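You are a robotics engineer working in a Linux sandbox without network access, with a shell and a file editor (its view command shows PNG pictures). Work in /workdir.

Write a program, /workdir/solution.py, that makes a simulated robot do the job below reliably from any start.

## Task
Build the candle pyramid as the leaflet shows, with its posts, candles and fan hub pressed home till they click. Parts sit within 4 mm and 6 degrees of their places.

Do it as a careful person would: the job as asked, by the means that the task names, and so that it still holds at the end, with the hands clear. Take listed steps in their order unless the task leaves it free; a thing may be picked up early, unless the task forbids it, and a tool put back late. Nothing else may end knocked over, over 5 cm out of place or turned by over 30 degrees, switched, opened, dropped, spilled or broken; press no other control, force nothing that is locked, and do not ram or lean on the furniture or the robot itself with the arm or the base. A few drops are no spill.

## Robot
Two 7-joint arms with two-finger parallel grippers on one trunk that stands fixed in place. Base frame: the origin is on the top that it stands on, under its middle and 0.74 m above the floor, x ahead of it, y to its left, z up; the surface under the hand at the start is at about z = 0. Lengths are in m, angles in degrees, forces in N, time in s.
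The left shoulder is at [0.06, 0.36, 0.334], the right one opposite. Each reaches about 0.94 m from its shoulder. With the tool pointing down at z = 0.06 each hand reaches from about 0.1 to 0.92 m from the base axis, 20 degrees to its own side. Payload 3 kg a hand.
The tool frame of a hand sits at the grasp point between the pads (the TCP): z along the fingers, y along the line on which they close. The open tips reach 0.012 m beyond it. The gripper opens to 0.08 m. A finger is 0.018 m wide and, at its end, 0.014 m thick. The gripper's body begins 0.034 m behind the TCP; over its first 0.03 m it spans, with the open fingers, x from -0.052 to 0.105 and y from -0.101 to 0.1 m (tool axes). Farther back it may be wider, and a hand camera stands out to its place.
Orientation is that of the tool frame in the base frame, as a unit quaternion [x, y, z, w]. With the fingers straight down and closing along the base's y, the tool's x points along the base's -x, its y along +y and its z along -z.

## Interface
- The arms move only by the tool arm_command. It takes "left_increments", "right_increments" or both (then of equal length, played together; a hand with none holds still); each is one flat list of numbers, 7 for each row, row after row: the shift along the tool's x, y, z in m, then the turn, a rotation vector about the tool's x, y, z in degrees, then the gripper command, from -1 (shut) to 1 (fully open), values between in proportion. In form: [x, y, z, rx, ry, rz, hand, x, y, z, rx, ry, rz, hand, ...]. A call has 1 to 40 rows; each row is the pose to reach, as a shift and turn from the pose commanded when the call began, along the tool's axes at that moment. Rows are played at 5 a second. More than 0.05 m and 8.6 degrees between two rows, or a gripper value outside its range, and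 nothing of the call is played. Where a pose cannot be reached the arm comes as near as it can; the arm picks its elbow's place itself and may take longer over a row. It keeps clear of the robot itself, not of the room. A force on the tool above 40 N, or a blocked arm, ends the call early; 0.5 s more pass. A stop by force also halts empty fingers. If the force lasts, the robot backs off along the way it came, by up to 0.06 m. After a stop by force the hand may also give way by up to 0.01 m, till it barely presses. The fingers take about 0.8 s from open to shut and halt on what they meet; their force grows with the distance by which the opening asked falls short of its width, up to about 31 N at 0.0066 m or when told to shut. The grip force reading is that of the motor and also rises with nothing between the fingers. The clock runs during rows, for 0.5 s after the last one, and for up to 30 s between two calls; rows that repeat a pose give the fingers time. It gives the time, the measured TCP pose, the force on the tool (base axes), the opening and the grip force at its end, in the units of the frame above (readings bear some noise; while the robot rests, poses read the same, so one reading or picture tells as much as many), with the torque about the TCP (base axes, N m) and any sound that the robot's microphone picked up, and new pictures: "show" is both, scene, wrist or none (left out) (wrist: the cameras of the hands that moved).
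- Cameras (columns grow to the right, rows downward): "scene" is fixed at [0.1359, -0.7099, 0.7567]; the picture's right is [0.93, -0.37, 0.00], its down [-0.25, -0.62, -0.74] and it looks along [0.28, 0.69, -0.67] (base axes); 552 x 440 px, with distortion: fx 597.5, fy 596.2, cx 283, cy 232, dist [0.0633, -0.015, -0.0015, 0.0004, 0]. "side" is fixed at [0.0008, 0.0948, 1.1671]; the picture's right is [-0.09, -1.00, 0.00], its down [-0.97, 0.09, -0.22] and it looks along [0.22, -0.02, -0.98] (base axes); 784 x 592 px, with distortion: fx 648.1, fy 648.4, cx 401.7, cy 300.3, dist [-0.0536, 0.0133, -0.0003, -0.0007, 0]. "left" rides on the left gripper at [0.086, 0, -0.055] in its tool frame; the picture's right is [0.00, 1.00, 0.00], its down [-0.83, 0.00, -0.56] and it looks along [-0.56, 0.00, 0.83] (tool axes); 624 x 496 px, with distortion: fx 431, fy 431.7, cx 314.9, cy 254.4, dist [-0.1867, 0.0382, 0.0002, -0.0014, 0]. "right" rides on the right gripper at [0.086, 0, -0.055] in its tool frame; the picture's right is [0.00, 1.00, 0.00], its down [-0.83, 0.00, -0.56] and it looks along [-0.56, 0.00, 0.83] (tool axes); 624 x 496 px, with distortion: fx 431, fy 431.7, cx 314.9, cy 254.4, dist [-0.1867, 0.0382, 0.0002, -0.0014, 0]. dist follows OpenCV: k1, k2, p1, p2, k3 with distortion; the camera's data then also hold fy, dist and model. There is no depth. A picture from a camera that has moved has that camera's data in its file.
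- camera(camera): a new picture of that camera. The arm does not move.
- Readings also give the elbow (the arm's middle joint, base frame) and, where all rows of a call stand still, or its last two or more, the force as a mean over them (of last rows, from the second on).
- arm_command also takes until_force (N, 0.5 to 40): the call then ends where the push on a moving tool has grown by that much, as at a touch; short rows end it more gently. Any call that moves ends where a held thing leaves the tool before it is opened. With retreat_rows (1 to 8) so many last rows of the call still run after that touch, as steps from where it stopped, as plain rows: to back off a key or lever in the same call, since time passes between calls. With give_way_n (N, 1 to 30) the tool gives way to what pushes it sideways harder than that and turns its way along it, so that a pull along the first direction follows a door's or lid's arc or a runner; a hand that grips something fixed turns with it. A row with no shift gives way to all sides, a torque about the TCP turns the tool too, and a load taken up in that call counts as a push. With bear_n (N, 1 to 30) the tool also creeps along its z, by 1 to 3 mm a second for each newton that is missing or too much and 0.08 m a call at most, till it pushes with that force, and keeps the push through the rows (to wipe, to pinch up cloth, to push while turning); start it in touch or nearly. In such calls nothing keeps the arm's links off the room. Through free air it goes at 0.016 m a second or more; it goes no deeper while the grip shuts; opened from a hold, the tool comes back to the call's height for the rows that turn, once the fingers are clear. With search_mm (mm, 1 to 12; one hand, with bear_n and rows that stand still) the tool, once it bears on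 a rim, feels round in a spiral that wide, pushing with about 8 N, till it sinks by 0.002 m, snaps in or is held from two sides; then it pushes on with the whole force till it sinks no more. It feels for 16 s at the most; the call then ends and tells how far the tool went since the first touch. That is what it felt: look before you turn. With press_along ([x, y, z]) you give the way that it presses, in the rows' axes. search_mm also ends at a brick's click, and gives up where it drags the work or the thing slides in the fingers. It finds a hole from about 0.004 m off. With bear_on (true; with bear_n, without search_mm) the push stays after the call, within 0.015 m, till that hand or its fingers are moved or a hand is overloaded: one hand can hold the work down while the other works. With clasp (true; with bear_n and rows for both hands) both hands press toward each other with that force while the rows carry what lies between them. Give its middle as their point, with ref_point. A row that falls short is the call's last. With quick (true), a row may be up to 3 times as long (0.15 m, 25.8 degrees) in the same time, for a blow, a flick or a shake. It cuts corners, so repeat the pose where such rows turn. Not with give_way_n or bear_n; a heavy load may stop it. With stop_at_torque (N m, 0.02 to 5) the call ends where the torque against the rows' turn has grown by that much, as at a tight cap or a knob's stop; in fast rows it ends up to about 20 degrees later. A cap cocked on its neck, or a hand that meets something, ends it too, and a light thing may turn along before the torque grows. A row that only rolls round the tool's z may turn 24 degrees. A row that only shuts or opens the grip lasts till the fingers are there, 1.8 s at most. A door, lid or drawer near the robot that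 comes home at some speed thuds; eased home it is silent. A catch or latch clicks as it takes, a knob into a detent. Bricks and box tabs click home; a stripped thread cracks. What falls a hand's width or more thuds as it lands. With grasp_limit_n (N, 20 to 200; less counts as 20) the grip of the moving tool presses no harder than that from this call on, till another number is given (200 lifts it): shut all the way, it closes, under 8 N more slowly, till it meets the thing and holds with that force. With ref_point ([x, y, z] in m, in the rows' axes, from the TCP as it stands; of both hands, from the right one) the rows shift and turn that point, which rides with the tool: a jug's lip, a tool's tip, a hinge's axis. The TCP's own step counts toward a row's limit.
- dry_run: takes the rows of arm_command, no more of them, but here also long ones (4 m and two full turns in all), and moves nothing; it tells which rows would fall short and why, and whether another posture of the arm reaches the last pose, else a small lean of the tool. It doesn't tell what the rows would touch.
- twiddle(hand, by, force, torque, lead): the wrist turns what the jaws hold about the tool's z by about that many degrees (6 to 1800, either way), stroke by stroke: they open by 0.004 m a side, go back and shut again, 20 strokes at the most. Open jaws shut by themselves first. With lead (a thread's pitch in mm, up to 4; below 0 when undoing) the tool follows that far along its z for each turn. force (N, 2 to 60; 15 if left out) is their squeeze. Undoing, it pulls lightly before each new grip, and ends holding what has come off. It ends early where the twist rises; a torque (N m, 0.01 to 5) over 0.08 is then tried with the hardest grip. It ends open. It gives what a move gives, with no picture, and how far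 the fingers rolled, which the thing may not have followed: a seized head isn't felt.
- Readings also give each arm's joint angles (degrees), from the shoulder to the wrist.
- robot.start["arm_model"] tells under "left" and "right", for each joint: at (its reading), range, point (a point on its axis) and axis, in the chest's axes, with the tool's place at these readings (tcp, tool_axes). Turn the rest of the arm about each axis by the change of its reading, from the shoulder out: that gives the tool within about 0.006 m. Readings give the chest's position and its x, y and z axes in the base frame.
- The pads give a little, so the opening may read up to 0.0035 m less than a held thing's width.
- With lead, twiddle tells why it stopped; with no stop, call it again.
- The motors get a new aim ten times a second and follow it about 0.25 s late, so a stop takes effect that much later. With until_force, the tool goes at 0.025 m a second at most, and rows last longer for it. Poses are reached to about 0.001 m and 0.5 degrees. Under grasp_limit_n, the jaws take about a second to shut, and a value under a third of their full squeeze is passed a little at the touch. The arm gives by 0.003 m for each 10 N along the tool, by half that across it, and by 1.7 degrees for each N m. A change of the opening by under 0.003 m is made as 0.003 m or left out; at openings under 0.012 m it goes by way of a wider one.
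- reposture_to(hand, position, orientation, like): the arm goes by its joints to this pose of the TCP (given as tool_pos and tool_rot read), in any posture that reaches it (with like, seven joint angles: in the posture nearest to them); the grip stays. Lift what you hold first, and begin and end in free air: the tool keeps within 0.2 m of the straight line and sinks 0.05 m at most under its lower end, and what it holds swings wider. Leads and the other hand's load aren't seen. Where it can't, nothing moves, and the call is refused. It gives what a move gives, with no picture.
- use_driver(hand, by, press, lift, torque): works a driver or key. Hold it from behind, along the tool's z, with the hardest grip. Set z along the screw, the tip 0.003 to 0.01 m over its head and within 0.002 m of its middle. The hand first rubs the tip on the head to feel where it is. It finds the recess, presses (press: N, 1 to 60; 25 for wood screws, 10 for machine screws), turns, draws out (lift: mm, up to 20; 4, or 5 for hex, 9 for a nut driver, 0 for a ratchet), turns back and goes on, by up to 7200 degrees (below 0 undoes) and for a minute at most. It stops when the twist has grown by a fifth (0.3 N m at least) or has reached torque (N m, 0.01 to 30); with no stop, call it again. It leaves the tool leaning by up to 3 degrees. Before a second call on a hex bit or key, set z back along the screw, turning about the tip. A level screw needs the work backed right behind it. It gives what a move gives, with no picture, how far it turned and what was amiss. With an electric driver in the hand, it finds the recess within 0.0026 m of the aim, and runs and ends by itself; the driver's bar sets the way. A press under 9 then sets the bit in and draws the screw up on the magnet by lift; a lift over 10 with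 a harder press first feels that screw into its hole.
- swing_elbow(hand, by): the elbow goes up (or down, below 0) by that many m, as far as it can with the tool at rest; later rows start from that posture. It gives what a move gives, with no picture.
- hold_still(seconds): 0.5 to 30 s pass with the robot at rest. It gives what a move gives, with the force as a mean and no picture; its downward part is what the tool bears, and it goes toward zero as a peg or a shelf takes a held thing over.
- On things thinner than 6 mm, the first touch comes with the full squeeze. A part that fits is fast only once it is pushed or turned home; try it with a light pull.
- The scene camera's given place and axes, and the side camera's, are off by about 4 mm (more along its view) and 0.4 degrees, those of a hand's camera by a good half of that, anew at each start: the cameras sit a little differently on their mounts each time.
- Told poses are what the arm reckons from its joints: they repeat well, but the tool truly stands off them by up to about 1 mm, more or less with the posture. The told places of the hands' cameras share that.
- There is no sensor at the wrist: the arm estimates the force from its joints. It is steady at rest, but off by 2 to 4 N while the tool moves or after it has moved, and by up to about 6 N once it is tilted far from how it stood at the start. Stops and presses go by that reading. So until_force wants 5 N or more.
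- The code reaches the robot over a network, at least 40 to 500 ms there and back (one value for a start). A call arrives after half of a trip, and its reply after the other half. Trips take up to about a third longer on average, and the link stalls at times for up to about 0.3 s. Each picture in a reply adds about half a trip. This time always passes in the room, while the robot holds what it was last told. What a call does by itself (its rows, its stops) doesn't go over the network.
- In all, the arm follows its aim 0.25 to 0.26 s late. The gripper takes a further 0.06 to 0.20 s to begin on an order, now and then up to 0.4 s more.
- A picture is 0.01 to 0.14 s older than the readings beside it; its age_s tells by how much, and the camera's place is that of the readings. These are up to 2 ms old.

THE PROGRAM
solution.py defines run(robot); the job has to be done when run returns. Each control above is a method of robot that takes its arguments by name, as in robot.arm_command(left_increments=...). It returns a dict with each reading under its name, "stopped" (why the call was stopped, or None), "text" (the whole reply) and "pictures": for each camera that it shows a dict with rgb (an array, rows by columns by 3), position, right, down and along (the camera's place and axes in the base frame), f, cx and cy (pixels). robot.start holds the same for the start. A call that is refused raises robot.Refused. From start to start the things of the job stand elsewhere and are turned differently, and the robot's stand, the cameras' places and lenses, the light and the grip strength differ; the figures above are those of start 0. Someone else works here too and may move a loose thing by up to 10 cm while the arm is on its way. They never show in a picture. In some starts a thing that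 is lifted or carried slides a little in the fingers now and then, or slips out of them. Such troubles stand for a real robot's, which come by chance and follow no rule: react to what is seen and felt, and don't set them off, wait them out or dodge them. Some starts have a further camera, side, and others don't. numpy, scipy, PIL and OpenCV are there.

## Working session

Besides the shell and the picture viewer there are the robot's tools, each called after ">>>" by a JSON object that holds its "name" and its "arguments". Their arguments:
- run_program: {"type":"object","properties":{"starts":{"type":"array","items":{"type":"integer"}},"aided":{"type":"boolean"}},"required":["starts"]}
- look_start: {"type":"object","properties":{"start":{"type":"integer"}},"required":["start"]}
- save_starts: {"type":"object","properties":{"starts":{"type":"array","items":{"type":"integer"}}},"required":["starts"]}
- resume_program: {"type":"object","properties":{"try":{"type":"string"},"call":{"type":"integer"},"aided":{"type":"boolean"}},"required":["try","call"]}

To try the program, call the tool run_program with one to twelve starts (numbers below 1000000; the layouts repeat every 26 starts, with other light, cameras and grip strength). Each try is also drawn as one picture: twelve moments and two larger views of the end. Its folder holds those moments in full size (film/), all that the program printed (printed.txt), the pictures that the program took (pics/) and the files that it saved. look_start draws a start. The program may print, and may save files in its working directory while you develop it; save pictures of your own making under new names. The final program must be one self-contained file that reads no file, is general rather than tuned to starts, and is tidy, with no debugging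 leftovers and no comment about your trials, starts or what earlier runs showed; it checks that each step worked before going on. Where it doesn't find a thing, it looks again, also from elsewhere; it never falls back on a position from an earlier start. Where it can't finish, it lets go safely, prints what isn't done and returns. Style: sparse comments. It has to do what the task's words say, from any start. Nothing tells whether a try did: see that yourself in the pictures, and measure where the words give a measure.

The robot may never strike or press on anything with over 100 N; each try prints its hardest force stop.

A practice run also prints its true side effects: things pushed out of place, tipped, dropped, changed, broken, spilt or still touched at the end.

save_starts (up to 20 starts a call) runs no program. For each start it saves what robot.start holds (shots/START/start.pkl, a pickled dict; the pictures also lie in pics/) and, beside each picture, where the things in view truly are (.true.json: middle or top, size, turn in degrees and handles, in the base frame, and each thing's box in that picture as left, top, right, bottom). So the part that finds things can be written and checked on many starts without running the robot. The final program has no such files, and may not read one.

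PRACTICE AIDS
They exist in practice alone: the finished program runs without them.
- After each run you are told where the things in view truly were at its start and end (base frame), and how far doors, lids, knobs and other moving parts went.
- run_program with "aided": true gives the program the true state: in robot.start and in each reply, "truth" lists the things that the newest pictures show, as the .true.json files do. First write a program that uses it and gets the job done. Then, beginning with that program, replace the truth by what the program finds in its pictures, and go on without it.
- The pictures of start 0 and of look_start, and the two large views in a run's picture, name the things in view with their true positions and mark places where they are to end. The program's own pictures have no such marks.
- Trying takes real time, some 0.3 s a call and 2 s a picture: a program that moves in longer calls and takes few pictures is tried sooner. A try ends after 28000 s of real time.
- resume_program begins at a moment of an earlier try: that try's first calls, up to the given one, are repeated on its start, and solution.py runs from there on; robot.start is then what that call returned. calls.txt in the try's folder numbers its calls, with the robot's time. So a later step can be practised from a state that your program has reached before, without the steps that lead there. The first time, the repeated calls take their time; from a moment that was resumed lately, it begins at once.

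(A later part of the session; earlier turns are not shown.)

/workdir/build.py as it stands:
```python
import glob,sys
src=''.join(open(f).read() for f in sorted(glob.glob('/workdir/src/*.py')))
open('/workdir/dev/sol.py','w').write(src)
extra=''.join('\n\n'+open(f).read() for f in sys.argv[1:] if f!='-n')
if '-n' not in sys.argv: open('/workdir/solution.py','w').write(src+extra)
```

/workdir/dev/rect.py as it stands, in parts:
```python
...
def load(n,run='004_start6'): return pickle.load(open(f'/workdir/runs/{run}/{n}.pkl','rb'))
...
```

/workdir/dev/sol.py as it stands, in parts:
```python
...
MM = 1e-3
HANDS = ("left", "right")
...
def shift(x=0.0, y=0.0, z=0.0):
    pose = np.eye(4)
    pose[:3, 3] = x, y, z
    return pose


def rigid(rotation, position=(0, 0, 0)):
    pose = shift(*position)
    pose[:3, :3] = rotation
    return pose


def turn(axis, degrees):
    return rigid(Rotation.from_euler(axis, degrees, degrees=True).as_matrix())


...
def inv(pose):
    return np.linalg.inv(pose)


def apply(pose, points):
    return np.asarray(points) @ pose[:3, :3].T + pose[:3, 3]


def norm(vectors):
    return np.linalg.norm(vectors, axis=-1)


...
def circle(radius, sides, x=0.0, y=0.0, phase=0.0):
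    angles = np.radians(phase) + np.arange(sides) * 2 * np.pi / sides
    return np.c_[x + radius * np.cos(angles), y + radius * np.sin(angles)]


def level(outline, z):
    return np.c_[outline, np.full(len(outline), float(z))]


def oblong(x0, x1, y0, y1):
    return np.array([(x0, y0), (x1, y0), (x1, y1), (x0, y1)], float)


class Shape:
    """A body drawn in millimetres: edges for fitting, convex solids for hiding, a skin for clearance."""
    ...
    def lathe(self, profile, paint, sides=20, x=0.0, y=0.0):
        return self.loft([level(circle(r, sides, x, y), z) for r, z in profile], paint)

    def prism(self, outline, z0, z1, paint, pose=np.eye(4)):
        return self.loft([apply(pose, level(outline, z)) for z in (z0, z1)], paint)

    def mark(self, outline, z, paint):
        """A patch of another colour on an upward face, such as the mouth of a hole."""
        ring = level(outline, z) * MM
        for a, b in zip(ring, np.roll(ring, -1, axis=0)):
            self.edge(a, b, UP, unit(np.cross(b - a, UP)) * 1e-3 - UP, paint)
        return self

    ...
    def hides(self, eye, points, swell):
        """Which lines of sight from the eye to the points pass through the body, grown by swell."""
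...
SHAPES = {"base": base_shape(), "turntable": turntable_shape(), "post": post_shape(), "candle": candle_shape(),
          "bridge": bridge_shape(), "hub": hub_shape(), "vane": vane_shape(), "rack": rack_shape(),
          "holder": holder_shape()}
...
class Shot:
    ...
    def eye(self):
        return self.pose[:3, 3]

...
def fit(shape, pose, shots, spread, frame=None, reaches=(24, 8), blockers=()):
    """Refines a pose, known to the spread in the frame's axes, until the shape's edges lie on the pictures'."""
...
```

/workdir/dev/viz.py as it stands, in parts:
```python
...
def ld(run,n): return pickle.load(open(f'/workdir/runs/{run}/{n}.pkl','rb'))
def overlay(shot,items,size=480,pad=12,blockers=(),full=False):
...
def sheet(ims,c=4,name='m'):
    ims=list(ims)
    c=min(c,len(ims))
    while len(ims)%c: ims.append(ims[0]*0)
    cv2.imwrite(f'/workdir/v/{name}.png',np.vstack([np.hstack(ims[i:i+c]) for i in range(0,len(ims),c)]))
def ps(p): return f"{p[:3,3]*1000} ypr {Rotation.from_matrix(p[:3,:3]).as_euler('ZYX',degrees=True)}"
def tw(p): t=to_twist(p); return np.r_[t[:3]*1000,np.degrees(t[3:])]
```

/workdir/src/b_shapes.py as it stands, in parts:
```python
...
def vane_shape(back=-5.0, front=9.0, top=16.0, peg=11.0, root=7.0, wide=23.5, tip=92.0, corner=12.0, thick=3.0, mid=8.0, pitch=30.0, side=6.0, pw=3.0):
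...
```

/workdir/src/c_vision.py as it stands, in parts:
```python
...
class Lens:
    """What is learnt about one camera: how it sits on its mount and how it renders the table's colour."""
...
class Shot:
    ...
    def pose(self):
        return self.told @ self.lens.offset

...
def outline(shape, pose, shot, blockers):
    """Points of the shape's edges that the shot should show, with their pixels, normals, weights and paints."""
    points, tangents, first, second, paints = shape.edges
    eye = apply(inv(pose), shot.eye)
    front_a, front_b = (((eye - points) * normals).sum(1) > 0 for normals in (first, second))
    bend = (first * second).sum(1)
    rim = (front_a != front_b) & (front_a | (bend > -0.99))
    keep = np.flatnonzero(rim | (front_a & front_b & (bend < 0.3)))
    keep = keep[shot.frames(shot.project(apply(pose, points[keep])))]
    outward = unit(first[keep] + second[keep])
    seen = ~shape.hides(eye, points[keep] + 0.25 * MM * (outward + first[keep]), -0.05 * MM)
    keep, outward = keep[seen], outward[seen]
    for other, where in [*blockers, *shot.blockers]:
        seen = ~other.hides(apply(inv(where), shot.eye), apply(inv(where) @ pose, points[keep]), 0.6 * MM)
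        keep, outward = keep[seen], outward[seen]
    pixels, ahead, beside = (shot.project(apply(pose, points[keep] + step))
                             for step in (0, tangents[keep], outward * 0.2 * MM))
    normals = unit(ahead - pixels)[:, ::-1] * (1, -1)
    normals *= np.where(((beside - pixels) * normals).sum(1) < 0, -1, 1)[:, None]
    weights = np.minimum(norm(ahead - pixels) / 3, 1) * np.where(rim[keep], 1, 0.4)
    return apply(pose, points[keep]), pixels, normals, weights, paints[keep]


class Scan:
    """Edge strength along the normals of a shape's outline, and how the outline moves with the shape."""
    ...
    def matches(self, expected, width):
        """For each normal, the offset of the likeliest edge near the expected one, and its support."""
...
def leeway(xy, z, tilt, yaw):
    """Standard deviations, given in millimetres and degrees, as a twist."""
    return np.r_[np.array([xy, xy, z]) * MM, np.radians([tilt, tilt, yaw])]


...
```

```bash
cd /workdir && python build.py -n && cat > /tmp/t1.py <<'E'
import sys; sys.path.insert(0,'/workdir/dev')
from viz import *
R='004_start6'
L={'left':Lens(),'right':Lens()}
def S(n,h,run=R): return Shot(ld(run,n),L[h])
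ims=[]
def go(kind,pose,names,h,sp=leeway(5,4,1,3),size=500):
    for n in names:
        s=S(n,h); f=fit(SHAPES[kind],pose,[s],sp); print(n,round(f.quality,2),ps(f.pose)); ims.append(overlay(s,[(SHAPES[kind],f.pose)],size))
go('turntable',shift(.737,-.05,0)@turn('z',-127),['tt0','tt1','ttl0'],'right')
go('post',shift(.47,-.205,.010)@turn('z',95),['post0','post1','post2'],'right')
sheet(ims,3)
E
python /tmp/t1.py
```

```text
tt0 0.43 [733.7  -50.5   -2.03] ypr [-127.     -0.31    0.3 ]
tt1 0.4 [735.08 -49.09  -3.55] ypr [-125.89   -0.      0.41]
ttl0 0.34 [734.16 -49.02  -2.47] ypr [-125.82   -0.03    0.16]
post0 0.63 [ 465.54 -208.58    8.69] ypr [93.71 -0.49 -0.39]
post1 0.62 [ 469.85 -211.35    8.41] ypr [96.47 -0.55  0.1 ]
post2 0.51 [ 467.93 -210.62   19.5 ] ypr [95.01  0.07 -0.14]
```

View /workdir/v/m.png

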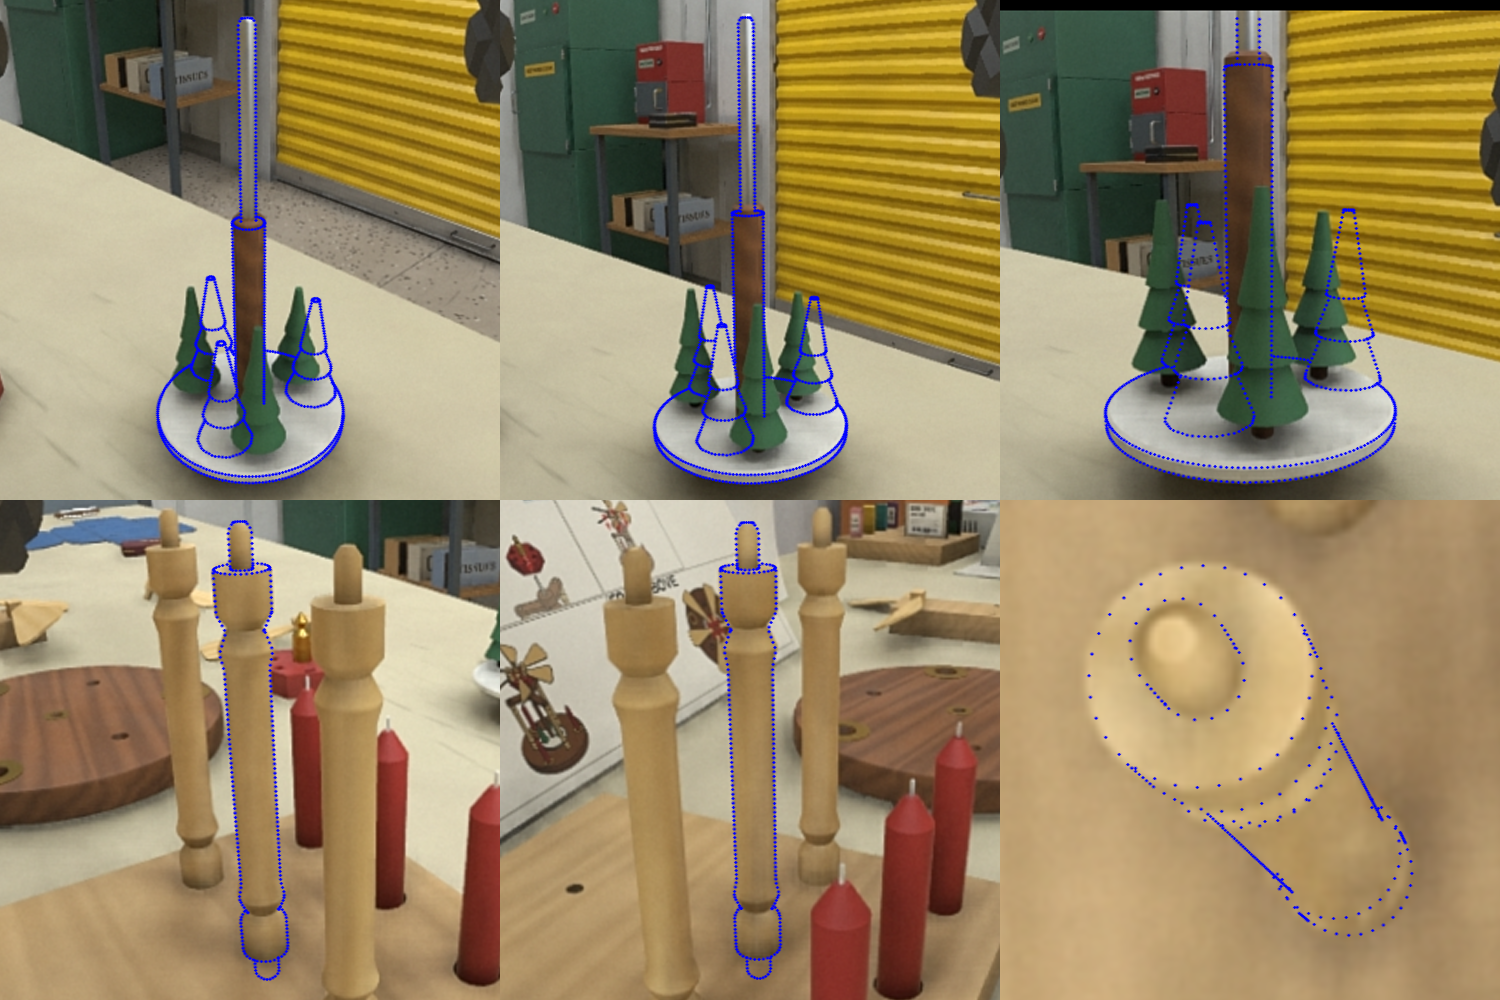

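```bash
cd /workdir && cat > dev/optshape.py <<'E'
import sys; sys.path.insert(0,'/workdir/dev')
from viz import *
def optimise(make,params,steps,items,rounds=3):
    # items: list of [pose, shots]
    def score(p,refit=False):
        sh=make(**p); tot=0
        for it in items:
            if refit:
                f=fit(sh,it[0],it[1],leeway(2,2,1,1),reaches=(8,)); it[0]=f.pose
            sc=Scan(sh,it[0],it[1],np.eye(4),3)
            tot+=(sc.matches(np.zeros(len(sc.weights)),0.9)[1]*sc.weights).sum()/sc.weights.sum()
        return tot/len(items)
    for r in range(rounds):
        best=score(params,True)
        for k,st in steps.items():
            for d in (st,-st,st/2,-st/2) if r else (2*st,-2*st,st,-st):
                while True:
                    p=dict(params); p[k]+=d; s=score(p)
                    if s>best+1e-5: best,params=s,p
                    else: break
        print(round(best,3),{k:round(v,2) for k,v in params.items()},flush=True)
    return params
E
cat > /tmp/t2.py <<'E'
import sys; sys.path.insert(0,'/workdir/dev')
from optshape import *
R='004_start6'
def S(n,run=R): return Shot(ld(run,n),Lens())
def make(rt=28,ph=0,a=12,za=30,b=6.5,zb=45,c=9,zc=58,d=4.5,e=6,zt=83,zs=125,rs=6.5,rsh=3):
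    shape = Shape().lathe([(2.2, 0), (3, 1), (3, 22)], "any", 12).lathe([(44, 22), (44, 26)], "white", 64)
    shape.lathe([(rs, 26), (rs, zs)], "walnut", 16).lathe([(rsh, zs), (rsh, 198.5), (2, 200)], "any", 12)
    tree = [(a, za), (b, zb), (c, zb+.1), (d, zc), (e, zc+.1), (1.5, zt)]
    for x, y in circle(rt, 3, phase=ph):
        shape.lathe(tree, "green", 12, x, y)
    return shape
import inspect
P={k:v.default for k,v in inspect.signature(make).parameters.items()}
items=[]
for n in ['tt0','tt1','ttl0']:
    s=S(n); items.append([fit(make(),shift(.735,-.05,-.002)@turn('z',-127),[s],leeway(5,4,1,8)).pose,[s]])
P=optimise(make,P,{k:.5 for k in P if k!='ph'},items)
for it in items: print(ps(it[0]))
ims=[overlay(it[1][0],[(make(**P),it[0])],500) for it in items]
def go(kind,pose,names,sp=leeway(5,4,1,3),size=500):
    for n in names:
        s=S(n); f=fit(SHAPES[kind],pose,[s],sp); print(n,round(f.quality,2),ps(f.pose)); ims.append(overlay(s,[(SHAPES[kind],f.pose)],size))
go('bridge',shift(.381,-.422,0)@turn('z',-117)@shift(0,-.0145),['br0','br1','br2'])
go('hub',shift(.631,.085,0)@turn('z',136),['hub0','hub1','hub2'])
sheet(ims,3)
E
time python /tmp/t2.py
```

```text
0.518 {'rt': 28, 'ph': 0, 'a': 14.0, 'za': 30.5, 'b': 7.0, 'zb': 46.5, 'c': 9, 'zc': 59.5, 'd': 4.5, 'e': 6, 'zt': 81.5, 'zs': 124.0, 'rs': 6.5, 'rsh': 3}
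0.541 {'rt': 28, 'ph': 0, 'a': 13.75, 'za': 30.0, 'b': 7.0, 'zb': 47.0, 'c': 9, 'zc': 59.75, 'd': 4.5, 'e': 6, 'zt': 81.0, 'zs': 124.0, 'rs': 6.5, 'rsh': 2.75}
0.545 {'rt': 28, 'ph': 0, 'a': 13.75, 'za': 29.75, 'b': 6.75, 'zb': 47.25, 'c': 9, 'zc': 59.75, 'd': 4.5, 'e': 6, 'zt': 81.0, 'zs': 124.0, 'rs': 6.5, 'rsh': 2.75}
[733.46 -50.67  -2.03] ypr [-127.61   -0.62    0.25]
[733.95 -50.01  -3.  ] ypr [-127.84   -0.5     0.32]
[733.91 -49.19  -2.25] ypr [-127.58    0.04    0.14]
br0 0.77 [ 365.89 -413.65    2.04] ypr [-116.86   -0.18    0.2 ]
br1 0.72 [ 364.93 -417.91   -2.4 ] ypr [-117.01   -0.32    0.35]
br2 0.79 [ 364.78 -413.55    0.06] ypr [-117.     -0.24   -0.16]
hub0 0.88 [629.25  84.22   1.98] ypr [135.55  -0.13  -0.12]
hub1 0.71 [627.84  85.34   1.55] ypr [135.9    1.77   0.45]
hub2 0.76 [628.24  83.86   1.48] ypr [135.42   0.37   0.1 ]
real	0m33.263s
user	0m56.517s
sys	0m2.358s
```

View /workdir/v/m.png

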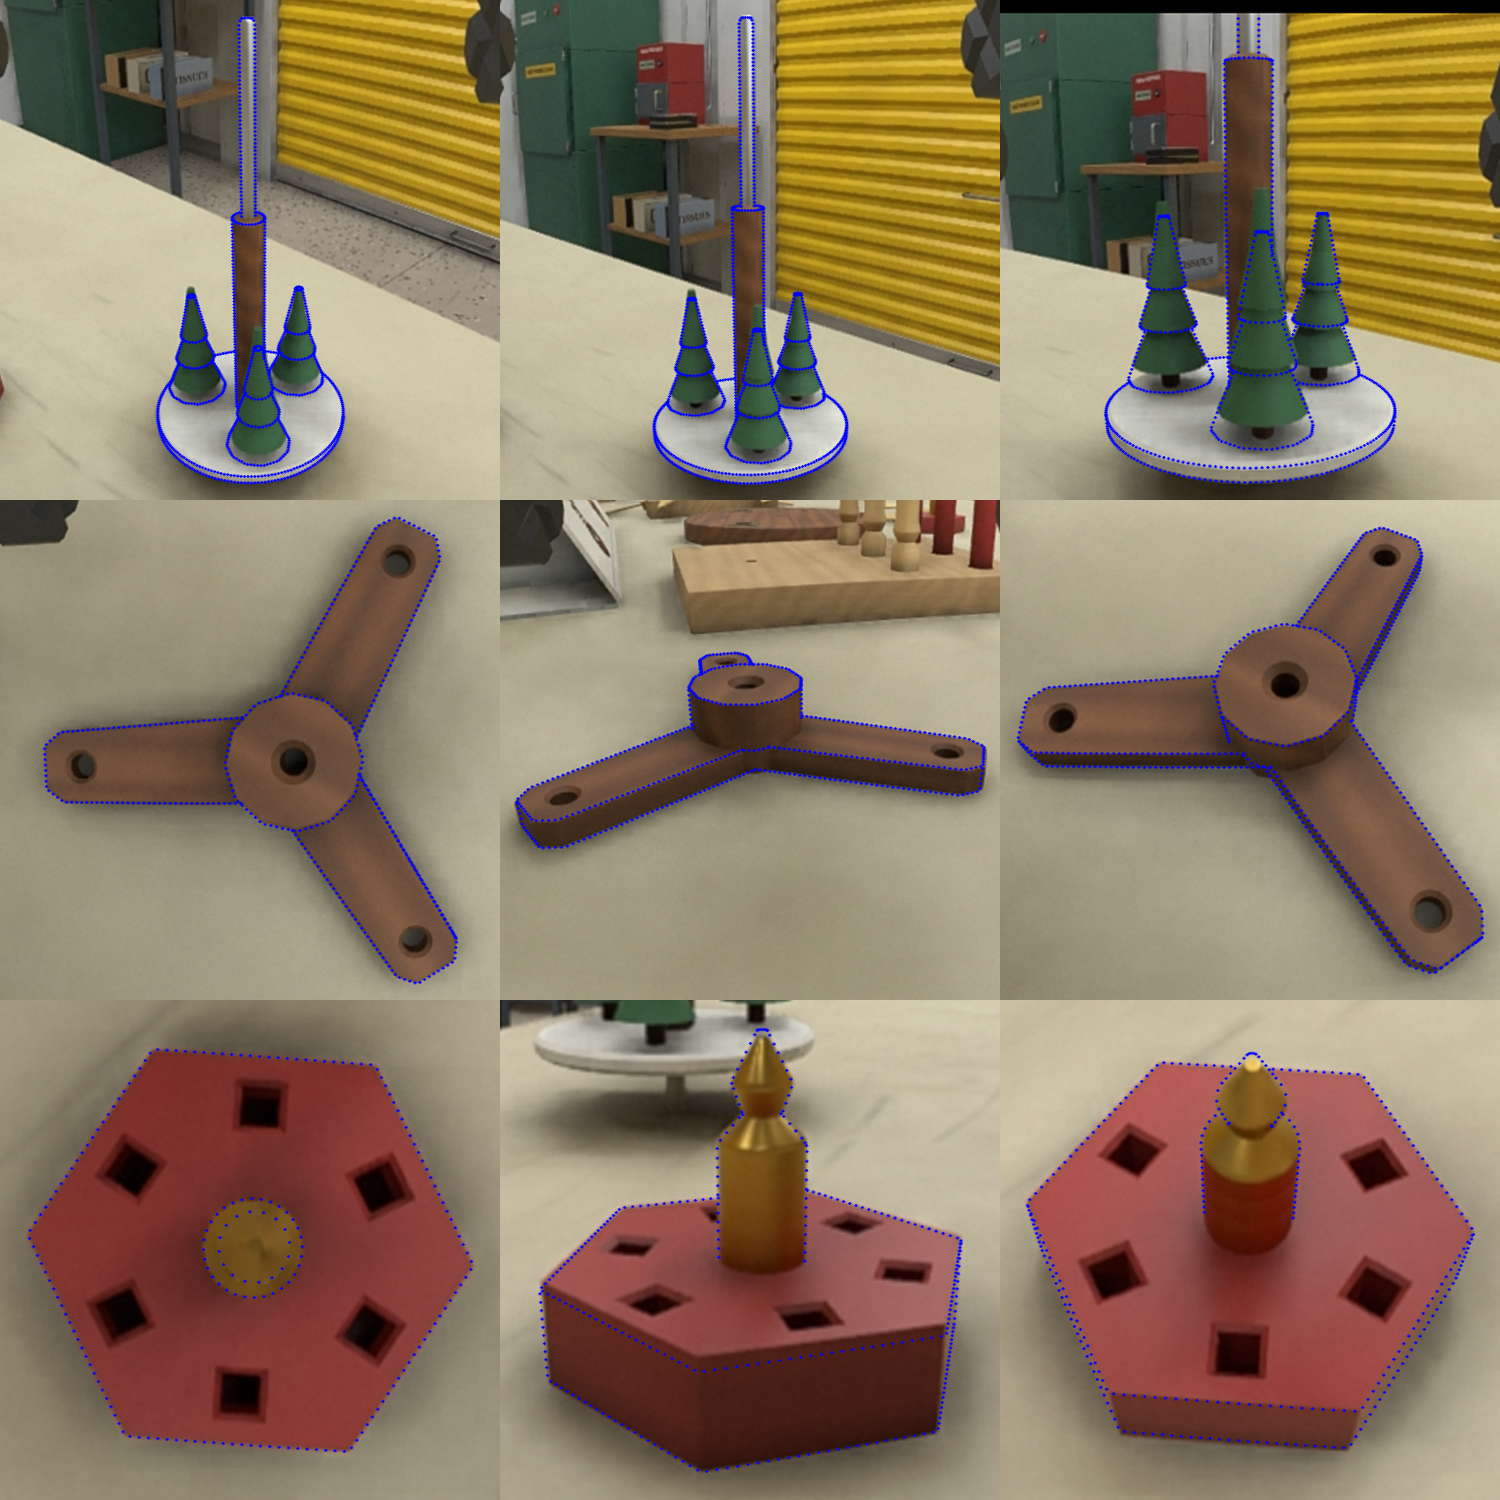

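```bash
cd /workdir && python - <<'E'
import re
p='src/c_vision.py'; s=open(p).read()
s=s.replace("""    seen = ~shape.hides(eye, points[keep] + 0.25 * MM * (outward + first[keep]), -0.05 * MM)
""","""    clear = np.where(bend[keep, None] < -0.99, 2.2 * first[keep], 0.3 * outward) * MM
    seen = ~shape.hides(eye, points[keep] + clear, -0.05 * MM)
""")
open(p,'w').write(s)
E
python build.py -n; cat > /tmp/t3.py <<'E'
import sys; sys.path.insert(0,'/workdir/dev')
from optshape import *
import inspect
R='004_start6'
def S(n,run=R): return Shot(ld(run,n),Lens())
def dflt(f): return {k:v.default for k,v in inspect.signature(f).parameters.items()}
def hub(h=18,r=23,hw=3.2,mw=4.2,dz=1.2,rs=7,z1=36,r2=3,z2=41,r3=4.7,z3=46,z4=54):
    shape = Shape().prism(circle(35.8, 6, phase=30), 0, h, "red")
    for k in range(6):
        for w,z in ((hw,h-dz),(mw,h)):
            shape.mark(apply(turn("z", 60 * k), level(oblong(r-w, r+w, -w, w), 0))[:, :2], z, "any")
    return shape.lathe([(rs, h), (rs, z1), (r2, z2), (r3, z3), (1.1, z4)], "any", 16)
items=[]
for n in ['hub0','hub1','hub2']:
    s=S(n); items.append([fit(hub(),shift(.628,.085,.001)@turn('z',136),[s],leeway(5,4,1,3)).pose,[s]])
P=dflt(hub); P=optimise(hub,P,{k:.25 for k in P},items)
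for it in items: print(ps(it[0]))
ims=[overlay(it[1][0],[(hub(**P),it[0])],500) for it in items]
items=[]
V=shift(.643,.398,.008)@turn('z',-54)@turn('y',12)@turn('x',-30)@shift(-.0435,0,-.004)
for n in range(6):
    s=S(f'vane{n}'); f=fit(vane_shape(),V,[s],leeway(6,5,4,5),reaches=(40,16,8)); print(f.quality,ps(f.pose)); items.append([f.pose,[s]])
ims+=[overlay(it[1][0],[(vane_shape(),it[0])],500) for it in items]
pickle.dump([i[0] for i in items],open('/tmp/vp.pkl','wb'))
sheet(ims,3)
E
time python /tmp/t3.py
```

```text
0.713 {'h': 18, 'r': 23, 'hw': 3.2, 'mw': 3.95, 'dz': 0.95, 'rs': 7, 'z1': 37.75, 'r2': 3.25, 'z2': 42.0, 'r3': 4.95, 'z3': 47.0, 'z4': 53.75}
0.722 {'h': 18, 'r': 23.12, 'hw': 3.08, 'mw': 4.08, 'dz': 0.82, 'rs': 7, 'z1': 37.62, 'r2': 3.38, 'z2': 42.12, 'r3': 4.95, 'z3': 47.0, 'z4': 53.88}
0.726 {'h': 18, 'r': 23.12, 'hw': 3.08, 'mw': 4.08, 'dz': 0.82, 'rs': 7, 'z1': 37.62, 'r2': 3.25, 'z2': 42.12, 'r3': 4.83, 'z3': 47.12, 'z4': 53.88}
[629.24  84.23  -0.02] ypr [135.57  -0.13  -0.11]
[628.21  84.52  -0.06] ypr [135.65  -0.12  -0.06]
[628.35  83.78  -0.55] ypr [135.56  -0.05   0.08]
0.5646032854897152 [614.72 429.13  11.69] ypr [-53.53  11.74 -28.2 ]
0.6121389768257003 [613.62 428.79   9.28] ypr [-54.4   10.32 -29.78]
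0.6399714544751476 [615.67 429.73  10.4 ] ypr [-53.3   10.46 -30.75]
0.6121195356869529 [616.98 432.56   9.52] ypr [-53.23  10.6  -30.04]
0.5744247016920493 [616.13 431.4    8.03] ypr [-54.9    8.27 -32.66]
0.5121353526797335 [612.63 430.13   7.92] ypr [-53.61   9.51 -29.16]
real	0m11.818s
user	0m13.822s
sys	0m0.188s
```

View /workdir/v/m.png

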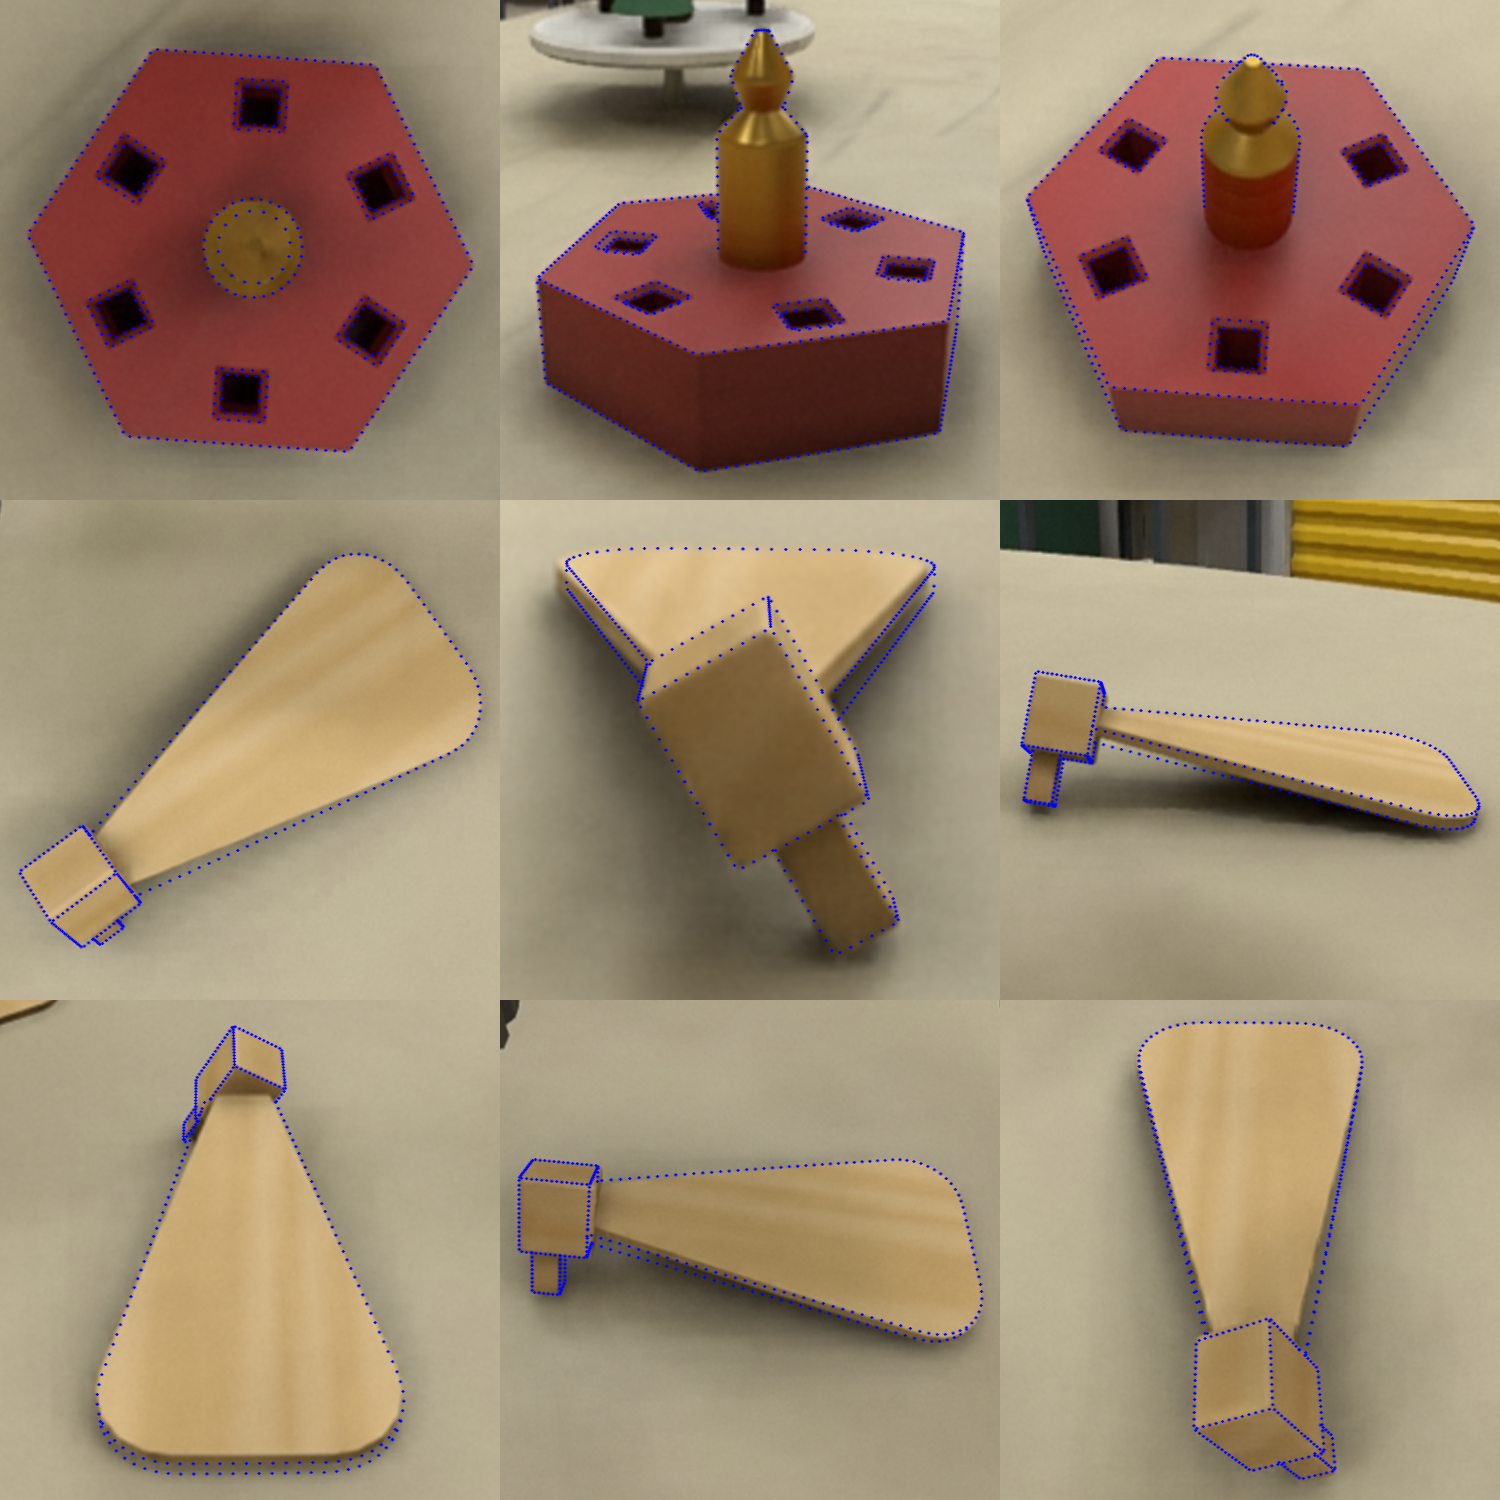

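```bash
cd /workdir && cat > /tmp/t4.py <<'E'
import sys; sys.path.insert(0,'/workdir/dev')
from optshape import *
import inspect
R='004_start6'
def S(n,run=R): return Shot(ld(run,n),Lens())
def dflt(f): return {k:v.default for k,v in inspect.signature(f).parameters.items()}
items=[[p,[S(f'vane{n}')]] for n,p in enumerate(pickle.load(open('/tmp/vp.pkl','rb')))]
P=dflt(vane_shape); P['root']=5.5
P=optimise(vane_shape,P,{k:.25 for k in P if k not in('side',)},items,4)
for it in items: print(ps(it[0]))
ims=[overlay(it[1][0],[(vane_shape(**P),it[0])],500) for it in items]
RK=shift(.468,-.209,0)@turn('z',95)
for n in ['post0','post1','post2']:
    s=S(n); f=fit(SHAPES['post'],RK@shift(z=.01),[s],leeway(5,4,.3,.1)); RK2=f.pose@shift(z=-.01)
    ims.append(overlay(s,[(SHAPES['rack'],RK2)]+[(SHAPES['candle'],RK2@shift(x*MM,y*MM,.01)) for x,y in RACK_CANDLES],500,full=True))
sheet(ims,3)
E
time python /tmp/t4.py
```

```text
0.666 {'back': -5.0, 'front': 9.5, 'top': 15.75, 'peg': 11.25, 'root': 5.5, 'wide': 23.5, 'tip': 92.0, 'corner': 12.0, 'thick': 3.0, 'mid': 8.0, 'pitch': 30.0, 'side': 6.0, 'pw': 3.0}
0.698 {'back': -5.0, 'front': 9.75, 'top': 15.5, 'peg': 11.38, 'root': 5.5, 'wide': 23.5, 'tip': 92.0, 'corner': 12.0, 'thick': 2.88, 'mid': 8.12, 'pitch': 30.0, 'side': 6.0, 'pw': 3.0}
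0.727 {'back': -5.0, 'front': 9.75, 'top': 15.25, 'peg': 11.38, 'root': 5.38, 'wide': 23.5, 'tip': 92.0, 'corner': 12.0, 'thick': 2.75, 'mid': 8.12, 'pitch': 30.0, 'side': 6.0, 'pw': 3.0}
0.741 {'back': -5.0, 'front': 9.75, 'top': 15.12, 'peg': 11.38, 'root': 5.38, 'wide': 23.5, 'tip': 92.0, 'corner': 12.0, 'thick': 2.62, 'mid': 8.12, 'pitch': 30.0, 'side': 6.0, 'pw': 3.0}
[614.78 429.81  10.46] ypr [-53.88  10.43 -29.59]
[613.19 429.82  10.22] ypr [-53.77  10.62 -29.92]
[615.99 430.    10.5 ] ypr [-53.7   10.59 -30.19]
[616.74 433.99  10.03] ypr [-53.83  10.56 -29.78]
[615.69 430.36  10.45] ypr [-54.05  10.38 -30.73]
[612.8  430.39   8.65] ypr [-53.74   9.86 -29.78]
real	0m9.371s
user	0m10.840s
sys	0m0.268s
```

View /workdir/v/m.png

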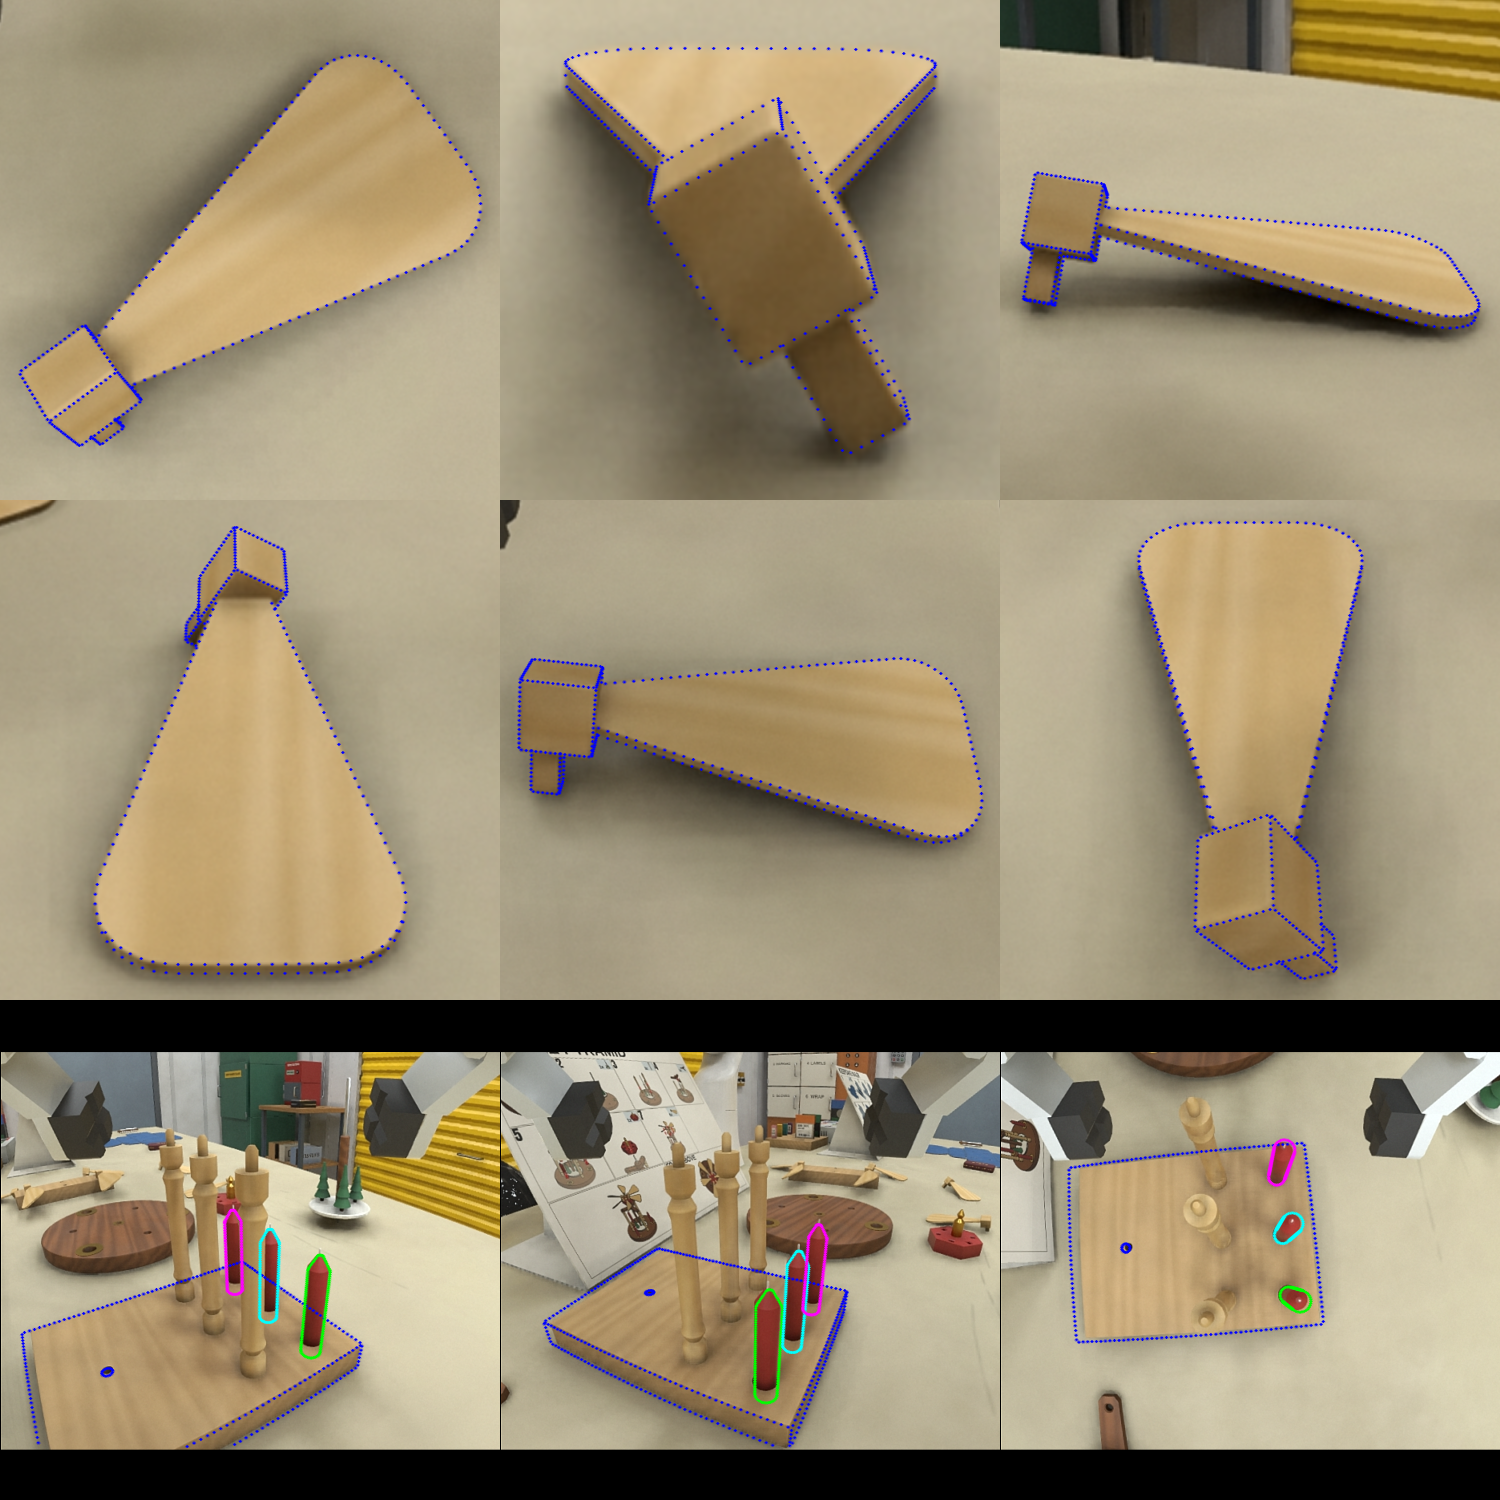

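```bash
cd /workdir && cat > /tmp/t5.py <<'E'
import sys; sys.path.insert(0,'/workdir/dev')
from viz import *
import glob,os
for run in ['005_start8','007_start8','004_start6']:
  for f in sorted(glob.glob(f'runs/{run}/*.pkl'),key=os.path.getmtime):
    p=pickle.load(open(f,'rb'))
    if 'last' not in p: continue
    s=Shot(p,Lens()); L=p['last']
    d=[(tw(inv(rigid(Rotation.from_quat(L[h+'_tool_rot']).as_matrix(),L[h+'_tool_pos']))@s.tool),h) for h in HANDS]
    t,h=min(d,key=lambda a:norm(a[0][:3]))
    print(run[:3],os.path.basename(f)[:-4].ljust(10),h[0],t,'' if 'reading' not in p else list(p['reading'])[:0])
for st in range(4):
    L=pickle.load(open(f'shots/{st}/start.pkl','rb'))
    for h in HANDS: print(st,h,tw(inv(rigid(Rotation.from_quat(L[h+'_tool_rot']).as_matrix(),L[h+'_tool_pos']))@Shot(L['pictures'][h],Lens()).tool))
print({k:v for k,v in L['pictures']['left'].items() if k!='rgb'})
print(L['arm_model'])
E
python /tmp/t5.py | awk 'NR%2==1 || NR>66'
```

```text
005 calright0  r [-0.37  0.52 -0.05  0.05  0.05  0.1 ] []
005 calright2  r [ 0.36  0.8  -0.02 -0.   -0.15  0.09] []
005 calright4  r [-0.84  0.21  0.52  0.14 -0.02  0.13] []
005 calleft0   l [-0.36 -0.13 -0.73  0.09 -0.14  0.13] []
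005 calleft2   l [-0.47 -0.13 -0.55 -0.06 -0.04 -0.17] []
005 calleft4   l [ 0.1  -0.4   0.11  0.1  -0.12  0.14] []
005 tt_pre     l [-0.24 -0.53  0.11  0.15 -0.18  0.04] []
005 tt_side    r [-0.07 -0.05  1.11  0.1   0.05 -0.02] []
005 tt_over    l [-0.3  -0.7  -0.19  0.18 -0.13  0.08] []
005 tt_free    r [-0.4   0.12  0.45  0.12  0.1   0.01] []
005 p_side     r [ 0.03 -0.04  0.89  0.08 -0.02 -0.07] []
005 p0_in      r [-0.25  0.28  0.62  0.03  0.13 -0.05] []
005 p1_over    l [-0.02 -0.71 -0.22  0.11  0.03  0.06] []
005 p2_shut    l [-0.32 -0.17  0.03 -0.15 -0.05  0.08] []
007 h_over     r [-0.78  0.73 -0.13  0.12 -0.   -0.05] []
007 h_free     r [-0.8   0.3   0.29  0.11  0.11 -0.  ] []
007 hand_y     l [-0.63  0.19  0.36  0.04 -0.17  0.15] []
007 fing_x     l [-0.23 -0.43  0.04 -0.08 -0.12  0.05] []
007 v_shut     r [-0.67  0.05  0.5  -0.04  0.14  0.02] []
007 v_y        l [-0.04 -0.18 -0.03 -0.12 -0.29  0.02] []
004 tt0        r [ 1.07 -0.1  -0.06  0.04 -0.04  0.14] []
004 ttl0       r [ 1.75 -0.27 -0.5   0.07  0.04  0.07] []
004 post1      r [ 0.83  0.68  0.22 -0.03  0.06  0.12] []
004 br0        r [-0.43 -1.16  0.76 -0.05 -0.14  0.08] []
004 br2        r [ 0.53 -0.85  0.47 -0.   -0.1   0.01] []
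004 base1      l [-0.06  0.31  0.17  0.05 -0.06  0.09] []
004 hub1       l [ 0.04  0.3  -0.45 -0.01 -0.03 -0.02] []
004 vane0      l [-0.34  0.17  0.28 -0.    0.06  0.04] []
004 vane2      l [-0.54  0.35  0.47  0.08  0.13 -0.01] []
004 vane4      l [-0.32  0.06 -0.15  0.09 -0.02  0.03] []
004 vr0        l [-0.52 -0.39  0.43 -0.04 -0.04  0.12] []
004 vr2        l [-0.36  0.38 -0.42 -0.01 -0.17 -0.04] []
0 right [-0.25 -1.01  0.21  0.13 -0.06  0.02]
1 right [-0.5  -0.51  0.2   0.01  0.   -0.  ]
2 left [ 0.37  0.06  0.01 -0.01 -0.04 -0.03]
2 right [-0.92 -0.55  0.22  0.07 -0.03 -0.03]
3 left [-0.25 -0.    0.21  0.08  0.06  0.02]
3 right [ 1.21  0.1   0.58  0.03  0.12 -0.01]
{'position': array([0.43, 0.2 , 0.4 ]), 'right': array([ 0.,  1., -0.]), 'down': array([0.83, 0.  , 0.56]), 'along': array([ 0.56, -0.  , -0.83]), 'f': 431.0, 'cx': 314.9, 'cy': 254.4, 'fy': 431.7, 'dist': array([-0.19,  0.04,  0.  , -0.  ,  0.  ]), 'model': 'radial', 'age_s': 0.032}
{'left': {'at': [12.55, -11.64, 5.98, 129.54, 1.35, 61.9, 17.79], 'range': [[-164.0, 164.0], [-99.0, 99.0], [-164.0, 164.0], [6.0, 174.0], [-164.0, 164.0], [-33.0, 179.0], [-209.0, 119.0]], 'point': [[0.06, 0.36, 0.0], [0.06, 0.36, 0.0], [-0.0022, 0.3739, 0.3095], [0.0744, 0.348, 0.3261], [0.4336, 0.2308, 0.2189], [0.4336, 0.2308, 0.2189], [0.5176, 0.2038, 0.1122]], 'axis': [[0.0, 0.0, -1.0], [0.2173, 0.9761, 0.0], [0.1969, -0.0438, -0.9794], [0.3158, 0.9486, 0.021], [-0.8412, 0.2697, 0.4688], [0.3054, 0.9522, 0.0002], [-0.0025, 0.0006, 1.0]], 'slides': [False, False, False, False, False, False, False], 'tcp': [0.5179, 0.2038, 0.0122], 'tool_axes': [[-1.0, -0.0002, -0.0025], [-0.0002, 1.0, -0.0006], [0.0025, -0.0006, -1.0]]}, 'right': {'at': [5.42, -8.44, 14.73, 135.12, 2.68, 53.11, 18.35], 'range': [[-164.0, 164.0], [-99.0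, 99.0], [-164.0, 164.0], [6.0, 174.0], [-164.0, 164.0], [-33.0, 179.0], [-209.0, 119.0]], 'point': [[0.06, -0.36, 0.0], [0.06, -0.36, 0.0], [0.0138, -0.3644, 0.3126], [0.0904, -0.336, 0.3243], [0.4275, -0.2199, 0.1595], [0.4275, -0.2199, 0.1595], [0.5109, -0.1922, 0.0525]], 'axis': [[0.0, 0.0, 1.0], [-0.0944, 0.9955, 0.0], [-0.1461, -0.0139, 0.9892], [-0.3417, 0.9391, -0.0373], [0.7586, 0.2522, -0.6007], [-0.3154, 0.949, 0.0001], [-0.0006, -0.0001, -1.0]], 'slides': [False, False, False, False, False, False, False], 'tcp': [0.5109, -0.1922, -0.0475], 'tool_axes': [[-1.0, -0.0006, 0.0006], [-0.0006, 1.0, -0.0001], [-0.0006, -0.0001, -1.0]]}}
```

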